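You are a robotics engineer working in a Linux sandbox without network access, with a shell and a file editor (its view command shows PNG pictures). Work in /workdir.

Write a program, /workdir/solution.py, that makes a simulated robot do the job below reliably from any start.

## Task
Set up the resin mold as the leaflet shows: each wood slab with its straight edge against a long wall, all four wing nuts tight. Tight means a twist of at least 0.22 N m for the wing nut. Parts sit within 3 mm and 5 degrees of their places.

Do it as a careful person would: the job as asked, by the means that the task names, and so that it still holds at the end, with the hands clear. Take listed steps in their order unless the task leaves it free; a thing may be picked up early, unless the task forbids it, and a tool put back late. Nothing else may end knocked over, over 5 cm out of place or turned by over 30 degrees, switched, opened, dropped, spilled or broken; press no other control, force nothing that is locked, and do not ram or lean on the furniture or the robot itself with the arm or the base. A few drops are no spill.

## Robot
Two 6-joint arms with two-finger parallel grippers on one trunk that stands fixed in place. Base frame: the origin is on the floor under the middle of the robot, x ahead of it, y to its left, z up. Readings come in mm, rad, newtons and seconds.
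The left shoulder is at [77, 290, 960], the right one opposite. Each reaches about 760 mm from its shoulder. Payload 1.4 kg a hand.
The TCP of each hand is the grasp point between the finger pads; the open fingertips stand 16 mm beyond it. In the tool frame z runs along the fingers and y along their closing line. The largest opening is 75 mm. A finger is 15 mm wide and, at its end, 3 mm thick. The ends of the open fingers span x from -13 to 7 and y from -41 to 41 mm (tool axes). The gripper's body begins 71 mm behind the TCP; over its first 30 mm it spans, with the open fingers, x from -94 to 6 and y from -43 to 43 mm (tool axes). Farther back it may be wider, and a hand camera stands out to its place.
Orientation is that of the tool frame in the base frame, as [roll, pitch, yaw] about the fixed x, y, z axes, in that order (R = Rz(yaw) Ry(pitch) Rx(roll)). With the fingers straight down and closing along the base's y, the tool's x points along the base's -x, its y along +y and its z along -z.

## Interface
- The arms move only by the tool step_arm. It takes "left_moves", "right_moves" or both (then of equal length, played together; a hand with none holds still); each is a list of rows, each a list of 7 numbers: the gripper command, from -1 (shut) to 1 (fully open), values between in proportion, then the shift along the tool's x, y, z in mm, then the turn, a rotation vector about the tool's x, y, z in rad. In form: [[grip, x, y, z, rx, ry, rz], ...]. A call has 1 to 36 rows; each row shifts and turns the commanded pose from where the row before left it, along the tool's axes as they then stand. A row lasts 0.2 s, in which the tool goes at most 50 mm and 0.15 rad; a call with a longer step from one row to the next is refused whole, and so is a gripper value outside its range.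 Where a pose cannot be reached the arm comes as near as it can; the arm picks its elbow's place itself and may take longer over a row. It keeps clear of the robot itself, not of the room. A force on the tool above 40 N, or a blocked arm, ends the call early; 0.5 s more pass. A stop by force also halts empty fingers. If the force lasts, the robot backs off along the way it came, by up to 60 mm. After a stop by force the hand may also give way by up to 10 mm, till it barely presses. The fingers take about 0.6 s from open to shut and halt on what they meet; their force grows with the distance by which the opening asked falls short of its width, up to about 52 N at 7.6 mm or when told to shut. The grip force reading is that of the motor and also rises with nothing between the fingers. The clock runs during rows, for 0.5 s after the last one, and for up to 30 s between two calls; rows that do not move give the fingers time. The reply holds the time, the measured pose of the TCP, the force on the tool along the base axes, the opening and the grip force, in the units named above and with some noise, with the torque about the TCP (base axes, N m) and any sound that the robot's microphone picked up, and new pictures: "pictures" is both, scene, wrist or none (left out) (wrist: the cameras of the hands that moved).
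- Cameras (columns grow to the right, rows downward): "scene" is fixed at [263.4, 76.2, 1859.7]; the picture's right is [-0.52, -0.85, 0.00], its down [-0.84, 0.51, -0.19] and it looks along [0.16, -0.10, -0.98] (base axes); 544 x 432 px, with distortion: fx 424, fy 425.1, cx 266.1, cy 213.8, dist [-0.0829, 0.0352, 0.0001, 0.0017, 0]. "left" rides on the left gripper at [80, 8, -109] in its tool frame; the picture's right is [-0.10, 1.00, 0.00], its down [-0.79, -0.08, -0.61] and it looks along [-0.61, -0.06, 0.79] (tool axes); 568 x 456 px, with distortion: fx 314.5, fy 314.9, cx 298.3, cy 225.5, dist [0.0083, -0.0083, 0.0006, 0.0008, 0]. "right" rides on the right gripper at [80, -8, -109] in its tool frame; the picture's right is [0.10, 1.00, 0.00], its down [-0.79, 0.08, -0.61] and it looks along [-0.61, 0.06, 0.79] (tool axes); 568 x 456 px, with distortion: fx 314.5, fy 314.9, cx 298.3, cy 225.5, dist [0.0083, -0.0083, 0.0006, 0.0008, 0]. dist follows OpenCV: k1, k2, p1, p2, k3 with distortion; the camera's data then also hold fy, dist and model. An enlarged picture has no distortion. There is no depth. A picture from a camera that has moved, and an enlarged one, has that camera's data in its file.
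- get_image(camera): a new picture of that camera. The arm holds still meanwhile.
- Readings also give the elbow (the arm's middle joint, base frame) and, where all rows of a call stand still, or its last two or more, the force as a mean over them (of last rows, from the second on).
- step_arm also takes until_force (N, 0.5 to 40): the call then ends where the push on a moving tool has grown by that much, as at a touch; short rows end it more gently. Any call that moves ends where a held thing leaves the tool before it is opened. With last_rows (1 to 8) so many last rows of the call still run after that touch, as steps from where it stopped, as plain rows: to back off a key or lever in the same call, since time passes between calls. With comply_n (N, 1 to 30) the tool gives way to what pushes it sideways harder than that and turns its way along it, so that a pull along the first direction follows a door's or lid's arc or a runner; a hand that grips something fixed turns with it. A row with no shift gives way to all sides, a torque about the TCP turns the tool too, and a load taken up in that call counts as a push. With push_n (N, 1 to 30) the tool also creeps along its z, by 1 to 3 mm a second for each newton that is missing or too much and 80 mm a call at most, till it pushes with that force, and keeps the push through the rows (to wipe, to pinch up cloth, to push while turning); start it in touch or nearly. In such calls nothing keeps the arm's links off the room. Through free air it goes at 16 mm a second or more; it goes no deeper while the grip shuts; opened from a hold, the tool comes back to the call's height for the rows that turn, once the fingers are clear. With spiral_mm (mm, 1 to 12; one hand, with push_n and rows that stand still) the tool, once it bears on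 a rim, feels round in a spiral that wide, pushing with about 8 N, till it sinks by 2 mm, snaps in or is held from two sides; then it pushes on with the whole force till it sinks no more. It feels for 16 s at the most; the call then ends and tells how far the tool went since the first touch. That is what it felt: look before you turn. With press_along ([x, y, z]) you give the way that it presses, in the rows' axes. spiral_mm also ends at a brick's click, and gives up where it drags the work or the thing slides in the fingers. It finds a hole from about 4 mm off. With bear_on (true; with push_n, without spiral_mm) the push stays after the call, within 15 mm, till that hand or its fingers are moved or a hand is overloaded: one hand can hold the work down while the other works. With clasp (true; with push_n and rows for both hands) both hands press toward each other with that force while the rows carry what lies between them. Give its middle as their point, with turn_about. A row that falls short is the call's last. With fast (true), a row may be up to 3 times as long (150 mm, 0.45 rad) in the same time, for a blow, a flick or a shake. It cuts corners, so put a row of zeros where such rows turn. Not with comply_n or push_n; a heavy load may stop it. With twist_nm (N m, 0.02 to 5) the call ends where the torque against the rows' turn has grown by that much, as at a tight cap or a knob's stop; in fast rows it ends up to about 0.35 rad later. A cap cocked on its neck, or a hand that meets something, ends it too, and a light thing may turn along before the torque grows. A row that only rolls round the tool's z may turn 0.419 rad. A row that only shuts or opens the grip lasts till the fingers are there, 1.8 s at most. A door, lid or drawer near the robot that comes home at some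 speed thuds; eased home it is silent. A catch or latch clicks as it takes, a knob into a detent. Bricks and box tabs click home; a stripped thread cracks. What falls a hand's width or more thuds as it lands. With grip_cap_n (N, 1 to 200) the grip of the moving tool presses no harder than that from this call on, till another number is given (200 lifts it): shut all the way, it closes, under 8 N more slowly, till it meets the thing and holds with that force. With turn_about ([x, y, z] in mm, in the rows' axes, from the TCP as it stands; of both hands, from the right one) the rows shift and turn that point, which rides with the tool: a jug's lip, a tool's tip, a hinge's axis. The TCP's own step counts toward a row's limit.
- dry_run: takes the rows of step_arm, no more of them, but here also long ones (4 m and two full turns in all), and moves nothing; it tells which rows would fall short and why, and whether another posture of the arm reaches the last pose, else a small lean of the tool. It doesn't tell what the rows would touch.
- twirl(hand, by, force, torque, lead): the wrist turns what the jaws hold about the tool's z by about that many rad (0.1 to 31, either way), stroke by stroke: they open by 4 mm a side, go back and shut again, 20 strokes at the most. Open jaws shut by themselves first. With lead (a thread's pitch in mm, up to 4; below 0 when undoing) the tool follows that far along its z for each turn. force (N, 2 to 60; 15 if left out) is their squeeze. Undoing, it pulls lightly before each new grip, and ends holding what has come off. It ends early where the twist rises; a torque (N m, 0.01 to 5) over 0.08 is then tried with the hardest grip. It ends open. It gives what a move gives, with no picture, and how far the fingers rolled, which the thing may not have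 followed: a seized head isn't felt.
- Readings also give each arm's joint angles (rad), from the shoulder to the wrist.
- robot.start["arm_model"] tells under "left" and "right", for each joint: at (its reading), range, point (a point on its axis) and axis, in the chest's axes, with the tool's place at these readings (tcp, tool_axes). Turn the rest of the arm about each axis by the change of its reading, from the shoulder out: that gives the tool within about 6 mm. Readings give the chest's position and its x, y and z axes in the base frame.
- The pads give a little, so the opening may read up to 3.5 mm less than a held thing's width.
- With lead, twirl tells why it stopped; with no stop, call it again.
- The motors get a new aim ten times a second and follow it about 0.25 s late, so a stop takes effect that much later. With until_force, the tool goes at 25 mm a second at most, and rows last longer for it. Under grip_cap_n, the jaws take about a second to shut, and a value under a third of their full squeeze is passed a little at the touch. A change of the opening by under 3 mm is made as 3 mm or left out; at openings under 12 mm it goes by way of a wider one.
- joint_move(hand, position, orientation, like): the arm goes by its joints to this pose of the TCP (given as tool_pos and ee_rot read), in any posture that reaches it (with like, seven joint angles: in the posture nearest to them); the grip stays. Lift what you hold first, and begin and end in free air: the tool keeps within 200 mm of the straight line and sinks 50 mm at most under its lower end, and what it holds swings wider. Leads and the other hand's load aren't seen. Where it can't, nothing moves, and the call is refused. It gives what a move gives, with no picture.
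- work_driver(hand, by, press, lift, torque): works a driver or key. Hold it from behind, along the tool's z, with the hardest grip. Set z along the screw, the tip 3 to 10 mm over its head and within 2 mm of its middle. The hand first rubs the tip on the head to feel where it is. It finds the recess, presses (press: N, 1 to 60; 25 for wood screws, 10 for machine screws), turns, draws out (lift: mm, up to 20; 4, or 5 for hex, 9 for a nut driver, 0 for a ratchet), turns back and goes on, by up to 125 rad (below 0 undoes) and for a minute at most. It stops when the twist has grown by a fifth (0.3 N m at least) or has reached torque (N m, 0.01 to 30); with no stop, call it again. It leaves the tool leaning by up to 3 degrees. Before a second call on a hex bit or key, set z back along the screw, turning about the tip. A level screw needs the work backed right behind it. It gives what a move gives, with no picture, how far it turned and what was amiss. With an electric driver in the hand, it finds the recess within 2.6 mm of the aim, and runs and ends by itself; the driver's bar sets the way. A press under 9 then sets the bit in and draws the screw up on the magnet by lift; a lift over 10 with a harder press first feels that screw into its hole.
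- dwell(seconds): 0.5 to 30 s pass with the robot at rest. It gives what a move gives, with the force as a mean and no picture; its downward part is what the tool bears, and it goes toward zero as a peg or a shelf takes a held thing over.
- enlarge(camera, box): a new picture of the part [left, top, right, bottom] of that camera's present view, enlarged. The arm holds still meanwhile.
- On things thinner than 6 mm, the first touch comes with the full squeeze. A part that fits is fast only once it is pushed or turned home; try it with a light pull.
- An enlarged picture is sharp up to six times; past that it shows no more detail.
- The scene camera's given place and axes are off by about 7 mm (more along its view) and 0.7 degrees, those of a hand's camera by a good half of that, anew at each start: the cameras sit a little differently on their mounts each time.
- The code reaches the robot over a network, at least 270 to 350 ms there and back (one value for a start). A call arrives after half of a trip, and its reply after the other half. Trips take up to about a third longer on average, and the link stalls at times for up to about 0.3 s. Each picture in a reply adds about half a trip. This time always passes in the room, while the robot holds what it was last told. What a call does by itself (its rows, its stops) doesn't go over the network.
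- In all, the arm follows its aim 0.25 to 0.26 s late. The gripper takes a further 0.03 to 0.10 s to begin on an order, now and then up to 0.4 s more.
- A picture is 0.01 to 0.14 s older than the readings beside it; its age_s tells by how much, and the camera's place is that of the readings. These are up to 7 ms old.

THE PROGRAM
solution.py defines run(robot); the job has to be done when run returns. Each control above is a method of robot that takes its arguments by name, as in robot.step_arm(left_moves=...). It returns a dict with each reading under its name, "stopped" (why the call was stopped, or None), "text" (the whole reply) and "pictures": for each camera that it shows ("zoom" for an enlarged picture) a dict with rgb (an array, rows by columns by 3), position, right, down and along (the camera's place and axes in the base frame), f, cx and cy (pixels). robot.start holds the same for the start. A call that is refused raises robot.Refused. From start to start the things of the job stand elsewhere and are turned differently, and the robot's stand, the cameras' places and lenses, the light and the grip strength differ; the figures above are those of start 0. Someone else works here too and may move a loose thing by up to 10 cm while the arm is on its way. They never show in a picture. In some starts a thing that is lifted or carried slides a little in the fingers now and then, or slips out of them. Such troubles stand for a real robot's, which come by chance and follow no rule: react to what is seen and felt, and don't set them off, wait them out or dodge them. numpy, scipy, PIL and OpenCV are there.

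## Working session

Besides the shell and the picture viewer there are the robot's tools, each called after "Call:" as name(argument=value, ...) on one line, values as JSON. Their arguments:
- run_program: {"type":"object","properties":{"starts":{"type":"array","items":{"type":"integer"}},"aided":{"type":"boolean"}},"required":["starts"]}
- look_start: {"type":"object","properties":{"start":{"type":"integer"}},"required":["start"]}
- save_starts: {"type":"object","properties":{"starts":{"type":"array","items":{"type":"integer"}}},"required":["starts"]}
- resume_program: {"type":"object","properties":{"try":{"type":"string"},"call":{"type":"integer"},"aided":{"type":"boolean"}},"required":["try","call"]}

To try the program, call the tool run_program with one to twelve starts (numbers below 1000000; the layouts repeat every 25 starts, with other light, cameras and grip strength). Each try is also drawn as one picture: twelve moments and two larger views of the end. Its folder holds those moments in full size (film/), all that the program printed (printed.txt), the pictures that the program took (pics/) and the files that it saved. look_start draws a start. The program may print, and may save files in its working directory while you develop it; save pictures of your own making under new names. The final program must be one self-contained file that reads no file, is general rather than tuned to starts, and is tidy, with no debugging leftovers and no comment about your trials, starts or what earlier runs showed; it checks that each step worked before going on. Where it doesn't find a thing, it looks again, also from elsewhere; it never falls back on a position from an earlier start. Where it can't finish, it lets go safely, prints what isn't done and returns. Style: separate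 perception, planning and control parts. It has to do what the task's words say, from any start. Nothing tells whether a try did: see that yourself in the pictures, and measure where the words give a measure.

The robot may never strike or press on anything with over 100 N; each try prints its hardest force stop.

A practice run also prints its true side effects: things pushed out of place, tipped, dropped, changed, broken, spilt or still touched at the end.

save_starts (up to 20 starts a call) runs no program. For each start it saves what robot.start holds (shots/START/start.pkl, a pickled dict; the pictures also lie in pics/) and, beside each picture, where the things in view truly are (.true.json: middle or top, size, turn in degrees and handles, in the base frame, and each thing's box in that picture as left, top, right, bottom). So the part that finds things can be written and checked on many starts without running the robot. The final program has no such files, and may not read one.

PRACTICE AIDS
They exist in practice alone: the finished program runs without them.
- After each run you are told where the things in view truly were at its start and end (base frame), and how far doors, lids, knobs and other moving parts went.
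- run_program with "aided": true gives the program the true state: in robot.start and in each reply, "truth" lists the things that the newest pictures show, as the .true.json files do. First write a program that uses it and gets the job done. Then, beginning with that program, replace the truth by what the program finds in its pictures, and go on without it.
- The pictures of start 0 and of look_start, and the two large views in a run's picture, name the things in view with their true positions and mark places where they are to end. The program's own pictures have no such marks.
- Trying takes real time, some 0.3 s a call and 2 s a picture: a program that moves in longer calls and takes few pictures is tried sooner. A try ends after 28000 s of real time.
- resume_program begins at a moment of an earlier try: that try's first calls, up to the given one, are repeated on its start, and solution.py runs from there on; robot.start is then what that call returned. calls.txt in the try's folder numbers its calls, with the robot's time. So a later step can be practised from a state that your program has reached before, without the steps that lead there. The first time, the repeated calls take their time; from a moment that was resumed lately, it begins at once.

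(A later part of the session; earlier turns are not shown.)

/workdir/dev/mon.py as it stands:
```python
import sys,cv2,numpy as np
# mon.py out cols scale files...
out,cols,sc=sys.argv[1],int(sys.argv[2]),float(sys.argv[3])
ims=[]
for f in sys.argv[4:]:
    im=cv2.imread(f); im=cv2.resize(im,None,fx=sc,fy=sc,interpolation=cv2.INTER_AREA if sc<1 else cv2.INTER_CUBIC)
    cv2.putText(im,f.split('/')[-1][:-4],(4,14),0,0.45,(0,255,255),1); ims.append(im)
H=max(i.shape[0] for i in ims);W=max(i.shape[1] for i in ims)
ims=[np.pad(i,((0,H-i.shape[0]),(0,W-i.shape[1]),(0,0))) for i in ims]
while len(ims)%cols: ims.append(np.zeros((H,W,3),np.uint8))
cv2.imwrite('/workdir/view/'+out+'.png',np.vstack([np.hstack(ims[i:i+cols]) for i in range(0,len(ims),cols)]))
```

View /workdir/view/out.png

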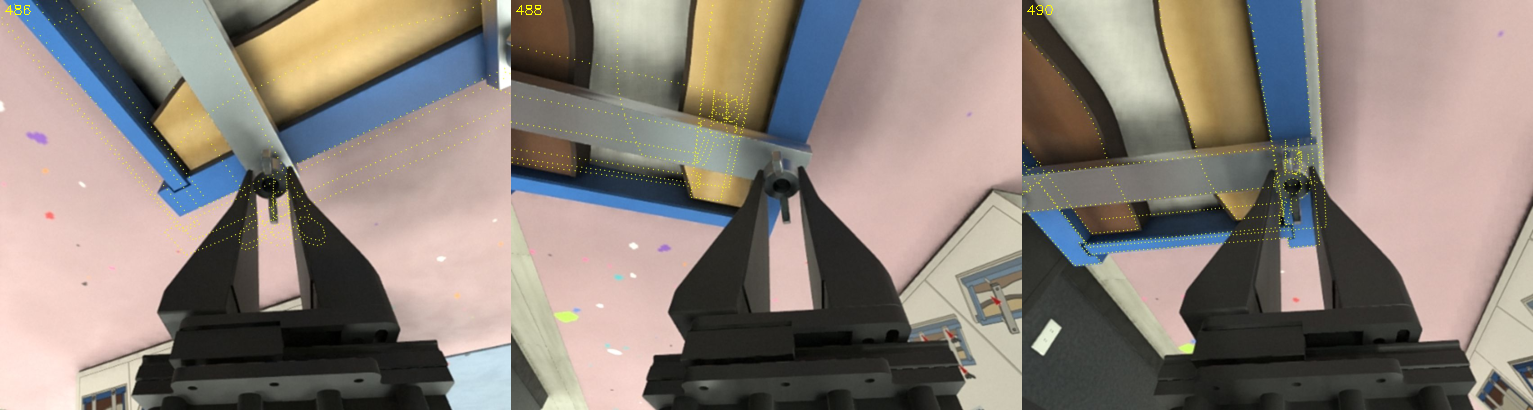

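```bash
cd /workdir && sed -n '/^37[89]/,/^402/p' runs/017_start8/log.txt | cut -c1-140; sed -n '/^253/,/^265/p' runs/017_start10/log.txt | cut -c1-140;  sed -n '/^16[0-9]/,/^182/p' runs/017_start10/log.txt | cut -c1-140; python dev/mon.py out 2 0.36 runs/017_start8/ov/{381,391}.jpg runs/017_start10/ov/{256,261}.jpg
```

```text
379    look r 1190 0.84 wal 27 0.58 cla 30 0.60 win 295 0.46
379   nut seen 1.0 [-0.1 -0.   0.2 -0.   0.   4.9] 294.5 0.5
379 checkpoint 16
379 STEP 16 a wing nut
379 plan wing nut right False 11.6 [ 759.2 -441.6] [ 486. -490.]
381    look r 442 0.09 win 442 0.09
381 MISHAP the wing nut is not where it was
389 survey lost []
389 plan wing nut right False 11.7 [ 759.4 -441.6] [ 486. -490.]
391    look r 441 0.07 win 441 0.07
391 MISHAP the wing nut is not where it was
399 survey lost []
399 plan wing nut right False 11.7 [ 759.3 -441.6] [ 486. -490.]
401    look r 438 0.07 win 438 0.07
401 MISHAP the wing nut is not where it was
409 survey lost []
409 plan wing nut right False 11.7 [ 759.3 -441.6] [ 486. -490.]
411    look r 450 0.11 win 450 0.11
411 MISHAP the wing nut is not where it was
419 survey lost []
419 plan wing nut right False 11.7 [ 759.3 -441.6] [ 486. -490.]
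421    look r 440 0.17 win 440 0.17
421 MISHAP the wing nut is not where it was
429 survey lost []
429 plan wing nut right False 11.7 [ 759.3 -441.6] [ 486. -490.]
431    look r 441 0.09 win 441 0.09
431 MISHAP the wing nut is not where it was
439 survey lost []
439 plan wing nut right False 11.7 [ 759.3 -441.6] [ 486. -490.]
441    look r 442 0.12 win 442 0.12
441 MISHAP the wing nut is not where it was
449 survey lost []
449 plan wing nut right False 11.7 [ 759.3 -441.6] [ 486. -490.]
451    look r 448 0.09 win 448 0.09
451 MISHAP the wing nut is not where it was
253    look l 1066 0.81 sho 146 0.23 cla 207 0.63
253   towed [ 3.  -0.5 -0.  -0.   0.  -0.6]
253 checkpoint 13
253 STEP 13 a wing nut
253 plan wing nut right False 3.3 [ 511.8 -362.7] [358. -90.]
256    look r 687 0.29 win 157 0.01 win 364 0.18
256 MISHAP the wing nut is not where it was
259 plan wing nut right False 3.3 [ 419.1 -353.6] [358. -40.]
261    look r 580 0.68 win 155 0.01
261   MISSING ['wing nut']
263   lower [ 0.5 -1.3 -1.5 -0.1  0.   0.2]
264   shut 16.8 17.8
265    look r 231 0.62 win 106 0.44
160    look r 591 0.94 mol 71 0.65 sho 18 0.61
160   nudged [ 1.6 -0.1 -0.  -0.   0.   0.2] 74.5 1.0
160 checkpoint 08
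160 STEP 8 the maple slab
160 plan maple slab right False 3.5 [ 513.2 -277.8] [ 534. -265.]
161    look r 375 0.95 
164   lower [-1.  -0.8  0.7  0.1 -0.1  0.2]
165   shut 43.7 44.1
166    look r 453 0.93 
166   held [-0.  -0.2  0.1 -0.1 -0.1 -0.5]
167    text: stopped in row 13 (right hand): the held thing left the tool; the commanded pose is now the measured one
167 MISHAP the right arm was stopped: stopped in row 13 (right hand): the held thing left the tool; the commanded pose is now the measured o
176 survey lost []
176 plan maple slab right True 1.6 [ 524.2 -294. ] [468.5   8.9]
177    look r 283 0.68 win 37 0.63 win 35 0.39
181   lower [-1.3  1.   0.8  0.1  0.4  0.4]
182   shut 44.1 44.5
```

View /workdir/view/out.png

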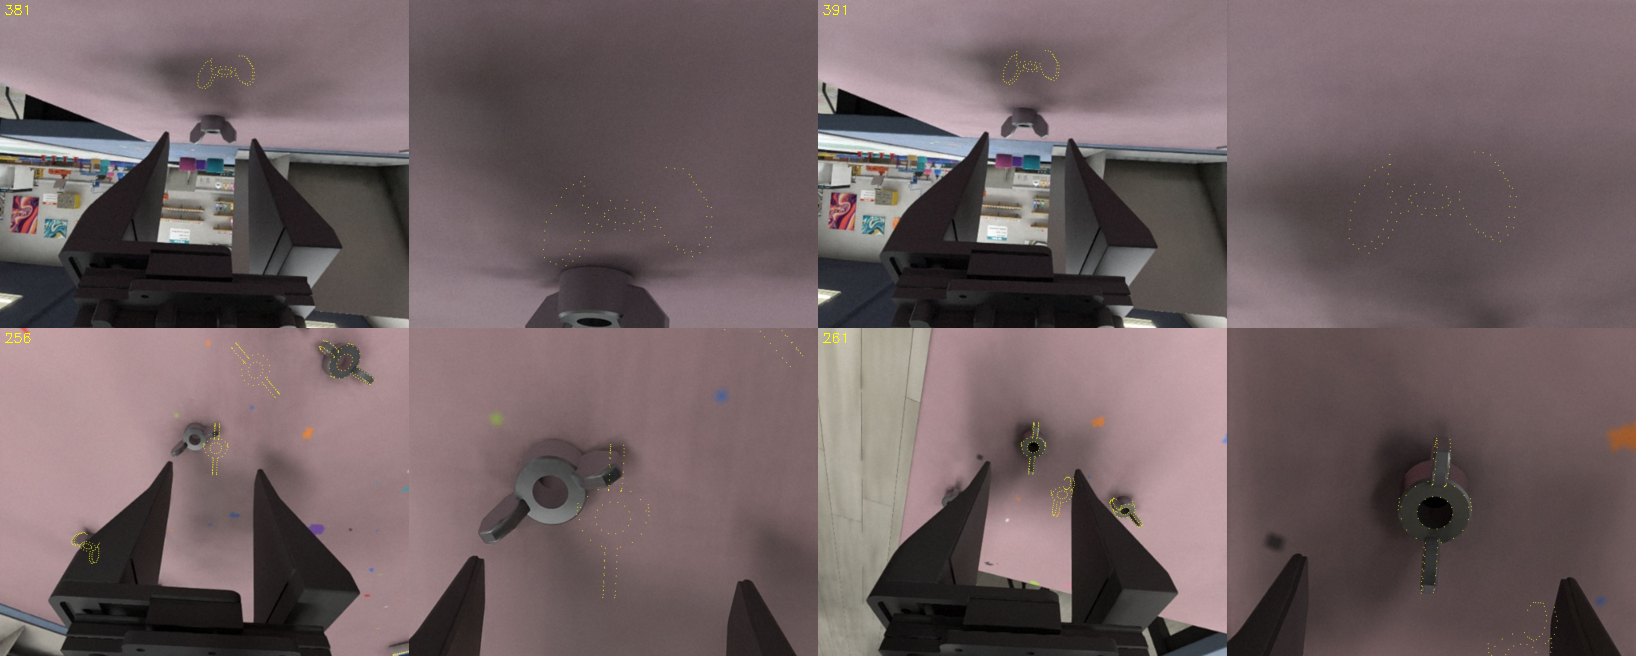

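```bash
cd /workdir && wc -l src/*.py dev/*.py && cat src/a_geometry.py src/b_models.py
```

```text
   170 src/a_geometry.py
   256 src/b_models.py
   126 src/c_belief.py
   329 src/d_vision.py
   224 src/e_world.py
   321 src/f_planning.py
   216 src/g_control.py
   371 src/h_handling.py
   150 src/i_job.py
    78 dev/ba.py
    13 dev/chk_map.py
    14 dev/core.py
    33 dev/cp.py
    18 dev/data.py
    62 dev/dbg.py
    14 dev/dist.py
    11 dev/draw.py
    25 dev/e1.py
    28 dev/e2.py
    19 dev/e3.py
    38 dev/e4.py
     6 dev/ed.py
     3 dev/full.py
    25 dev/kin0.py
    69 dev/lib0.py
    19 dev/meas0.py
    21 dev/meas1.py
     4 dev/mk.py
    11 dev/mon.py
    12 dev/mont.py
    22 dev/t1.py
    15 dev/t10.py
    20 dev/t11.py
    12 dev/t12.py
    37 dev/t13.py
    30 dev/t2.py
    31 dev/t3.py
    46 dev/t4.py
    15 dev/t5.py
     8 dev/t6.py
    37 dev/t7.py
    13 dev/t8.py
    11 dev/t9.py
    26 dev/t9b.py
    44 dev/x1.py
    11 dev/x2.py
    32 dev/x3.py
    24 dev/x4.py
    17 dev/x5.py
    20 dev/x6.py
    11 dev/x7.py
    15 dev/x8.py
  3183 total
"""Sets up the resin mold: long walls, short walls, slabs, clamp bars and wing nuts.

Lengths are in mm, angles in rad unless a name says otherwise, poses are 4 x 4 matrices.
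The parts of this file: geometry, models, perception, planning, control, the job.
"""
import functools
import itertools

import cv2
import numpy as np
from scipy import ndimage
from scipy.spatial import ConvexHull
from scipy.spatial.transform import Rotation

# ======================================================================================
# Geometry
# ======================================================================================
inv = np.linalg.inv
norm = np.linalg.norm
rad = np.radians
UP = np.array([0.0, 0.0, 1.0])


def rot(vector):
    return cv2.Rodrigues(np.asarray(vector, float))[0]


def rotvec(matrix):
    return Rotation.from_matrix(matrix[:3, :3]).as_rotvec()


def rot_x(angle):
    c, s = np.cos(angle), np.sin(angle)
    return np.array([[1, 0, 0], [0, c, -s], [0, s, c]])


def rot_y(angle):
    c, s = np.cos(angle), np.sin(angle)
    return np.array([[c, 0, s], [0, 1, 0], [-s, 0, c]])


def rot_z(angle):
    c, s = np.cos(angle), np.sin(angle)
    return np.array([[c, -s, 0], [s, c, 0], [0, 0, 1]])


def skew(vector):
    x, y, z = vector
    return np.array([[0, -z, y], [z, 0, -x], [-y, x, 0]])


def pose(rotation=np.eye(3), position=(0, 0, 0)):
    out = np.eye(4)
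    out[:3, :3], out[:3, 3] = rotation, position
    return out


def flat(x, y, z, yaw=0.0):
    return pose(rot_z(yaw), (x, y, z))


def yaw_of(frame):
    return np.arctan2(frame[1, 0], frame[0, 0])


def wrap(angle, period=2 * np.pi):
    return (angle + period / 2) % period - period / 2


def apply(frame, points):
    return np.asarray(points, float) @ frame[:3, :3].T + frame[:3, 3]


def shifted(frame, step):
    return pose(frame[:3, :3], frame[:3, 3] + step)


def raised(frame, height):
    return shifted(frame, UP * height)


def slid(frame, x=0.0, y=0.0, z=0.0):
    """The frame, moved along its own axes."""
    return shifted(frame, frame[:3, :3] @ [x, y, z])


def turned(frame, vector, pivot):
    """The frame, turned by a rotation vector about a point."""
    turn = rot(vector)
    return pose(turn @ frame[:3, :3], turn @ (frame[:3, 3] - pivot) + pivot)


def nudged(frame, twist):
    return pose(rot(twist[3:]) @ frame[:3, :3], frame[:3, 3] + twist[:3])


def difference(frame, origin):
    """The twist that nudges origin to frame."""
    return np.r_[frame[:3, 3] - origin[:3, 3], rotvec(frame[:3, :3] @ origin[:3, :3].T)]


def blend(start, end, share):
    return nudged(start, share * difference(end, start))


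def spread(shift, turn_deg):
    """Six standard deviations of a pose, from one or three values for each half."""
    return np.r_[np.ones(3) * shift, rad(np.ones(3) * turn_deg)]


def rectangle(length, width):
    return np.array([[-1, -1], [1, -1], [1, 1], [-1, 1]]) * [length / 2, width / 2]


def circle(x, y, radius, count=12):
    angles = np.arange(count) * 2 * np.pi / count
    return np.c_[x + radius * np.cos(angles), y + radius * np.sin(angles)]


def at_height(points, z):
    return np.c_[points, np.full(len(points), float(z))]


def prism(outline, low, high):
    return np.vstack([at_height(outline, low), at_height(outline, high)])


def box(xs, ys, zs):
    return np.array(list(itertools.product(xs, ys, zs)), float)


def along_line(corners, step):
    """Points at about even steps along a chain of corners, and the chain's direction at each."""
    points, directions = [], []
    for a, b in zip(corners, corners[1:]):
        a, b = np.asarray(a, float), np.asarray(b, float)
        count = max(1, round(norm(b - a) / step))
        points.extend(a + (b - a) * (i + 0.5) / count for i in range(count))
        directions.extend([(b - a) / norm(b - a)] * count)
    return np.array(points), np.array(directions)


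class Solid:
    """The convex hull of some points."""

    def __init__(self, corners):
        self.corners = np.asarray(corners, float)
        planes = np.unique(ConvexHull(self.corners).equations.round(4), axis=0)
        self.normals, self.offsets = planes[:, :3], planes[:, 3]

    def points(self, step):
        """Points at about this step on the edges and across the faces."""
        lines = [np.linspace(*self.corners[pair], int(norm(np.diff(self.corners[pair], axis=0)) / step) + 2)
                 for pair in map(list, {tuple(sorted(pair)) for face in ConvexHull(self.corners).simplices
                                        for pair in itertools.combinations(face, 2)})]
        return np.unique(np.vstack(lines).round(1), axis=0)

    def distance(self, points):
        """About how far the points are outside; negative inside."""
        return (points @ self.normals.T + self.offsets).max(axis=-1)

    def hides(self, eye, points, margin):
        """Whether the solid, grown by the margin, lies between the eye and each point."""
        start = self.normals @ eye + self.offsets - margin
        rate = (points - eye) @ self.normals.T
        crossing = -start / np.where(np.abs(rate) < 1e-9, 1e-9, rate)
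        enter = np.where(rate < 0, crossing, 0).max(axis=1)
        leave = np.where(rate >= 0, crossing, 1).min(axis=1)
        return enter < np.minimum(leave, 1)

# ======================================================================================
# Models of the parts
# ======================================================================================
STUD_X, STUD_Y, STUD_RADIUS, STUD_TOP = 60.0, 81.0, 4.0, 65.0
STUDS = [(sx * STUD_X, sy * STUD_Y) for sy in (-1, 1) for sx in (-1, 1)]
PLATE_TOP, WALL_HEIGHT = 15.0, 26.0
NOTCH_X, NOTCH_WIDTH, NOTCH_DEPTH = 116.0, 13.2, 5.0
BARK = 2.2
# An edge bounds the top face, bounds the part's hue, has its darker side inside, or none of these.
FACE_EDGE, HUE_EDGE, DARK_EDGE, ANY_EDGE = range(4)


class Shape:
    """A part as the cameras see it: a top face with holes, over a solid body.

    Its x runs along its length and its z up from its underside.
    """

    def __init__(self, name, colour, outline, height, holes=(), footprint=None, period=2 * np.pi):
        self.name, self.colour, self.height, self.period = name, colour, height, period
        self.outline, self.holes = np.asarray(outline, float), holes
        self.footprint = self.outline if footprint is None else footprint
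        self.length, self.width = np.ptp(self.footprint, axis=0)
        self.extras = self.make_extras()
        self.solids = [Solid(prism(self.footprint, 0, height))] + self.extras
        self.top = max(solid.corners[:, 2].max() for solid in self.solids)
        self.rim, self.outward = self.make_rim()
        self.face = self.make_face()
        self.sole = at_height(along_line([*self.footprint, self.footprint[0]], 6.0)[0], 0)

    def make_extras(self):
        """The solids that stand out of the body."""
        return []

    def make_rim(self):
        points, directions = along_line([*self.outline, self.outline[0]], 1.5)
        normals = directions[:, ::-1] * [1, -1]
        ring = circle(0, 0, 1, 28)
        for x, y, radius in self.holes:
            points, normals = np.vstack([points, ring * radius + [x, y]]), np.vstack([normals, -ring])
        return at_height(points, self.height), at_height(normals, 0)

    def make_face(self):
        step = max(1.2, np.sqrt(self.length * self.width / 250))
        xs, ys = (np.arange(-size / 2 + step / 2, size / 2, step) for size in (self.length, self.width))
        contour = self.outline.astype(np.float32)
        inside = [(x, y) for x in xs for y in ys
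                  if cv2.pointPolygonTest(contour, (x, y), True) > 1.0
                  and all(np.hypot(x - hx, y - hy) > r + 1.0 for hx, hy, r in self.holes)]
        return at_height(inside, self.height)

    def sides(self, x):
        """Where the two long sides are that pads at this x meet."""
        points = along_line([*self.footprint, self.footprint[0]], 1.0)[0]
        ys = points[np.abs(points[:, 0] - x) < 7, 1]
        return ys.min(), ys.max()

    def edges(self, eye):
        """Points on the edges that show from the eye, with their directions, outward ways and kinds."""
        shown = np.ones(len(self.rim), bool)
        for solid in self.extras:
            shown &= ~solid.hides(eye, self.rim, 0.7)
        return self.rim[shown], np.cross(UP, self.outward[shown]), self.outward[shown], np.full(shown.sum(), FACE_EDGE)


def joined(*edge_sets):
    return tuple(np.concatenate(column) for column in zip(*edge_sets))


def post_sides(x, y, radius, heights, eye, kind):
    """The two edges of an upright cylinder, seen from the eye."""
    ray = np.array([x, y]) - eye[:2]
    across = np.array([-ray[1], ray[0], 0]) / norm(ray)
    heights = heights if norm(ray) > 5 * radius else heights[:0]
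    outward = np.repeat([across, -across], len(heights), axis=0)
    points = np.c_[np.tile([x, y], (len(outward), 1)), np.tile(heights, 2)] + radius * outward
    return points, np.tile(UP, (len(points), 1)), outward, np.full(len(points), kind)


class BaseShape(Shape):
    def make_extras(self):
        return [Solid(prism(circle(x, y, STUD_RADIUS), PLATE_TOP, STUD_TOP)) for x, y in STUDS]

    def edges(self, eye):
        heights = np.arange(PLATE_TOP + 4, STUD_TOP - 2.5, 1.5)
        return joined(super().edges(eye), *(post_sides(x, y, 3.85, heights, eye, DARK_EDGE) for x, y in STUDS))


class BevelledShape(Shape):
    """A block whose top edges are bevelled."""
    BEVEL = 1.0

    def edges(self, eye):
        shoulder = self.rim + self.BEVEL * (self.outward - UP)
        rays = (eye - shoulder) / norm(eye - shoulder, axis=1, keepdims=True)
        side, bevel = ((rays * way).sum(axis=1, keepdims=True) for way in (self.outward, self.outward + UP))
        outer = np.where(side > 0, shoulder * [1, 1, 0], np.where(bevel > 0, shoulder, self.rim))
        return joined((outer, np.cross(UP, self.outward), self.outward, np.full(len(outer), HUE_EDGE)),
                      [column[side[:, 0] > 0.15] for column in super().edges(eye)])


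class NutShape(Shape):
    HUB_RADIUS, WING_THICKNESS = 9.0, 3.0
    WING = np.array([(9, 2), (13.6, 2.9), (18.8, 10.4), (18.8, 17.5), (15.7, 19.7), (10.7, 17), (7.1, 10.2)])

    def make_extras(self):
        half = self.WING_THICKNESS / 2
        return [Solid([(side * x, y, z) for x, z in self.WING for y in (-half, half)]) for side in (-1, 1)]

    def edges(self, eye):
        sets = [post_sides(0, 0, self.HUB_RADIUS, np.arange(1.5, 9, 1.0), eye, ANY_EDGE)]
        profile, directions = along_line(np.insert(self.WING, 1, 0, axis=1), 1.0)
        facets = directions[:, ::-1] * [1, 0, -1]
        for side, face in itertools.product((-1, 1), (-1, 1)):
            mirror = np.array([side, 1, 1])
            points = profile * mirror + [0, face * self.WING_THICKNESS / 2, 0]
            shown = (face * (eye - points)[:, 1] > 0) | (((eye - points) * facets * mirror).sum(axis=1) > 0)
            sets.append((points[shown], directions[shown] * mirror, facets[shown] * mirror,
                         np.full(shown.sum(), ANY_EDGE)))
        edges = joined(*sets)
        shown = ~np.any([solid.hides(eye, edges[0], -0.3) for solid in self.solids], axis=0)
        return joined(super().edges(eye), [column[shown] for column in edges])


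def long_wall_outline():
    near, far, inner = NOTCH_X - NOTCH_WIDTH / 2, NOTCH_X + NOTCH_WIDTH / 2, 10.8 - NOTCH_DEPTH
    half = [(131.8, 10.8), (far, 10.8), (far, inner), (near, inner), (near, 10.8)]
    return [(-131.8, -10.8), (131.8, -10.8)] + half + [(-x, y) for x, y in half[::-1]]


def slab_shape(name, widths):
    """A slab from its widths at even steps; the straight edge is on its -y side."""
    xs, edge = np.linspace(108.2, -108.2, len(widths)), -(max(widths) + BARK) / 2
    wavy = np.c_[xs, edge + np.array(widths[::-1])]
    straight = [(-108.2, edge), (108.2, edge)]
    return Shape(name + " slab", name, np.vstack([straight, wavy]), 18.0,
                 footprint=np.vstack([straight, wavy + [0, BARK]]))


BASE = BaseShape("mold base", "white", rectangle(279.3, 199.3), PLATE_TOP - 0.3, period=np.pi)
LONG_WALL = Shape("long wall", "blue", long_wall_outline(), WALL_HEIGHT,
                  holes=[(-STUD_X, 0, 4.4), (STUD_X, 0, 4.4)])
SHORT_WALL = BevelledShape("short wall", "blue", rectangle(147, 10), WALL_HEIGHT, footprint=rectangle(149, 12),
                           period=np.pi)
WALNUT = slab_shape("walnut", [32.1, 30.9, 30.7, 31.8, 32.7, 33.4, 33.6, 34.1, 34.7, 36.6, 39.8, 43.0,
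                               45.4, 46.2, 45.3, 43.3, 41.2, 39.8, 39.0, 38.3, 37.0, 35.4])
MAPLE = slab_shape("maple", [33.0, 36.4, 40.3, 43.0, 44.3, 44.4, 43.5, 42.7, 42.3, 42.2, 41.9, 40.8,
                             38.3, 34.8, 31.6, 29.8, 29.3, 30.4, 32.4, 34.2, 35.3, 35.8])
BAR = Shape("clamp bar", "metal", rectangle(189.7, 23.6), 17.5,
            holes=[(-STUD_Y, 0, 4.65), (STUD_Y, 0, 4.65)], period=np.pi)
NUT = NutShape("wing nut", "metal", circle(0, 0, 8.4, 32), 10.2, holes=[(0, 0, 4.35)],
               footprint=circle(0, 0, NutShape.HUB_RADIUS, 16), period=np.pi)
LEAFLET_WIDTH, LEAFLET_HEIGHT, LEAFLET_DEPTH, LEAFLET_SLOPE = 420.0, 265.0, 200.0, 0.53
KIT = {BASE: 1, LONG_WALL: 2, SHORT_WALL: 2, MAPLE: 1, WALNUT: 1, BAR: 2, NUT: 4}

# Where the leaflet puts each part, in the base's axes: x to the robot's right, y away from it.
INNER_FACE, SLAB_TOP = STUD_Y - LONG_WALL.width / 2, PLATE_TOP + WALNUT.height
BAR_TOP = SLAB_TOP + BAR.height
NEAR_WALL, FAR_WALL = flat(0, -STUD_Y, PLATE_TOP), flat(0, STUD_Y, PLATE_TOP, np.pi)
SHORT_WALL_PLACES = [flat(side * NOTCH_X, 0, PLATE_TOP, np.pi / 2) for side in (-1, 1)]
SLAB_PLACES = {WALNUT: flat(0, WALNUT.width / 2 - INNER_FACE, PLATE_TOP),
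               MAPLE: flat(0, INNER_FACE - MAPLE.width / 2, PLATE_TOP, np.pi)}
BAR_PLACES = [flat(side * STUD_X, 0, SLAB_TOP, np.pi / 2) for side in (-1, 1)]
NUT_PLACES = [flat(x, y, BAR_TOP) for x, y in STUDS]


# ======================================================================================
# Models of the hand and the arm
# ======================================================================================
SIDE = {"left": 1, "right": -1}
FULL_OPENING, FINGERTIP = 75.0, 16.0
DOWN = np.diag([-1.0, 1.0, -1.0])
UPPER_ARM, FOREARM, WRIST = 264.0, np.array([-60.0, 0.0, 245.0]), 74.0
TOOL = np.array([44.0, 0.0, 166.3])  # from the wrist's centre to the TCP, in the tool's axes
# The joints: azimuth, shoulder, elbow, wrist pitch, wrist tilt, roll.
JOINT_LIMITS = np.array([[-2.5, -1.5, 0.3, -1.536, -1.53, -2.06], [2.5, 2.06, 3.05, 1.536, 1.53, 2.06]])


class FingerShape:
    """The outline of a fingertip, in the tool's axes with the pad at y = 0."""
    colour = "black"
    solids, face = [], None

    def __init__(self, side):
        self.name, mirror = "finger", [1, side, 1]
        lines = [([(4, 0, 16), (-6, 0, 16), (-9.5, 0, 12)], (0, -1, 0)),
                 ([(6, 0.7, 15.9), (6, 2.0, 15.9)], (1, 0, 1)),
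                 ([(6, 2.7, 14.8), (6, 6.3, -4)], (0, 1, 0))]
        self.sets = []
        for corners, outward in lines:
            points, directions = along_line(np.array(corners) * mirror, 0.7)
            self.sets.append((points, directions, np.tile(np.array(outward) * mirror, (len(points), 1)),
                              np.full(len(points), DARK_EDGE)))

    def edges(self, eye):
        return joined(*self.sets)


@functools.cache
def hand_solids(opening):
    """The fingers, the gripper's body and the camera, in the tool's axes."""
    sections = [box((-7, 6), (0, 3), [FINGERTIP]), box((-30, 7), (0, 8), [-9]), box((-58, 8), (0, 19), [-33]),
                box((-100, 9), (0, 28), (-46, -64))]
    solids = [Solid(np.vstack(pair) * [1, side, 1] + [0, side * opening / 2, 0])
              for side in (-1, 1) for pair in zip(sections, sections[1:])]
    return solids + [Solid(box((-94, 9), (-43, 43), (-64, -80))), Solid(box((-76, -12), (-32, 32), (-80, -200)))]


@functools.cache
def hand_points(opening):
    """Points all over the hand and its camera, in the tool's axes."""
    camera = Solid(box((-10, 10), (-30, 30), (-22, 0)) @ rot_y(-rad(37.6)).T + [80, 0, -109])
    return np.vstack([solid.points(8.0) for solid in [*hand_solids(opening), camera]])


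def arm_chain(joints):
    """A point on each joint's axis, the axes and the tool's pose, from the arm's foot."""
    azimuth, shoulder, elbow, pitch, tilt, roll = joints
    swing = rot_z(azimuth)
    upper, fore, hand = (swing @ rot_y(angle) for angle in np.cumsum([shoulder, elbow, pitch]))
    points = np.cumsum([np.zeros(3), swing[:, 0] * 20, upper[:, 2] * UPPER_ARM, fore @ FOREARM, hand[:, 2] * WRIST,
                        np.zeros(3)], axis=0)
    hanging = hand @ rot_y(-np.pi)
    rotation = hanging @ rot_x(tilt) @ rot_z(roll) @ DOWN
    axes = np.array([UP, swing[:, 1], swing[:, 1], swing[:, 1], hanging[:, 0], -rotation[:, 2]])
    return points, axes, pose(rotation, points[-1] + rotation @ TOOL)


def arm_joints(tool):
    """The joints for a pose from the arm's foot, and the distance from the shoulder to the wrist."""
    centre = tool[:3, 3] - tool[:3, :3] @ TOOL
    azimuth = np.arctan2(centre[1], centre[0])
    hand = rot_z(-azimuth) @ tool[:3, :3] @ DOWN
    pitch = np.arctan2(hand[0, 2], hand[2, 2]) + np.pi
    out, up = np.hypot(*centre[:2]) - 20 - WRIST * np.sin(pitch), centre[2] - WRIST * np.cos(pitch)
    stretch, fore = np.hypot(out, up), norm(FOREARM)
    bend = np.arccos(np.clip((stretch ** 2 - UPPER_ARM ** 2 - fore ** 2) / (2 * UPPER_ARM * fore), -1, 1))
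    shoulder = np.arctan2(out, up) - np.arctan2(fore * np.sin(bend), UPPER_ARM + fore * np.cos(bend))
    elbow = bend + np.arctan2(-FOREARM[0], FOREARM[2])
    tilt, roll = np.arcsin(np.clip(-hand[1, 2], -1, 1)), np.arctan2(hand[1, 0], hand[1, 1])
    return np.array([azimuth, shoulder, elbow, pitch - shoulder - elbow, tilt, roll]), stretch


def weight_torques(joints):
    """About what the arm's own weight puts on each joint, in N m."""
    points, axes, tool = arm_chain(joints)
    masses = [(points[1:3].mean(axis=0), 1.0, 1), (points[2:4].mean(axis=0), 0.8, 2), (points[4], 0.4, 3),
              (apply(tool, (-44, 0, -100)), 0.7, 5)]
    torques = np.zeros(6)
    for centre, kilograms, last_joint in masses:
        arms = centre - points[:last_joint + 1]
        torques[:last_joint + 1] += 9.81e-3 * kilograms * (
            arms[:, 0] * axes[:last_joint + 1, 1] - arms[:, 1] * axes[:last_joint + 1, 0])
    return torques
```

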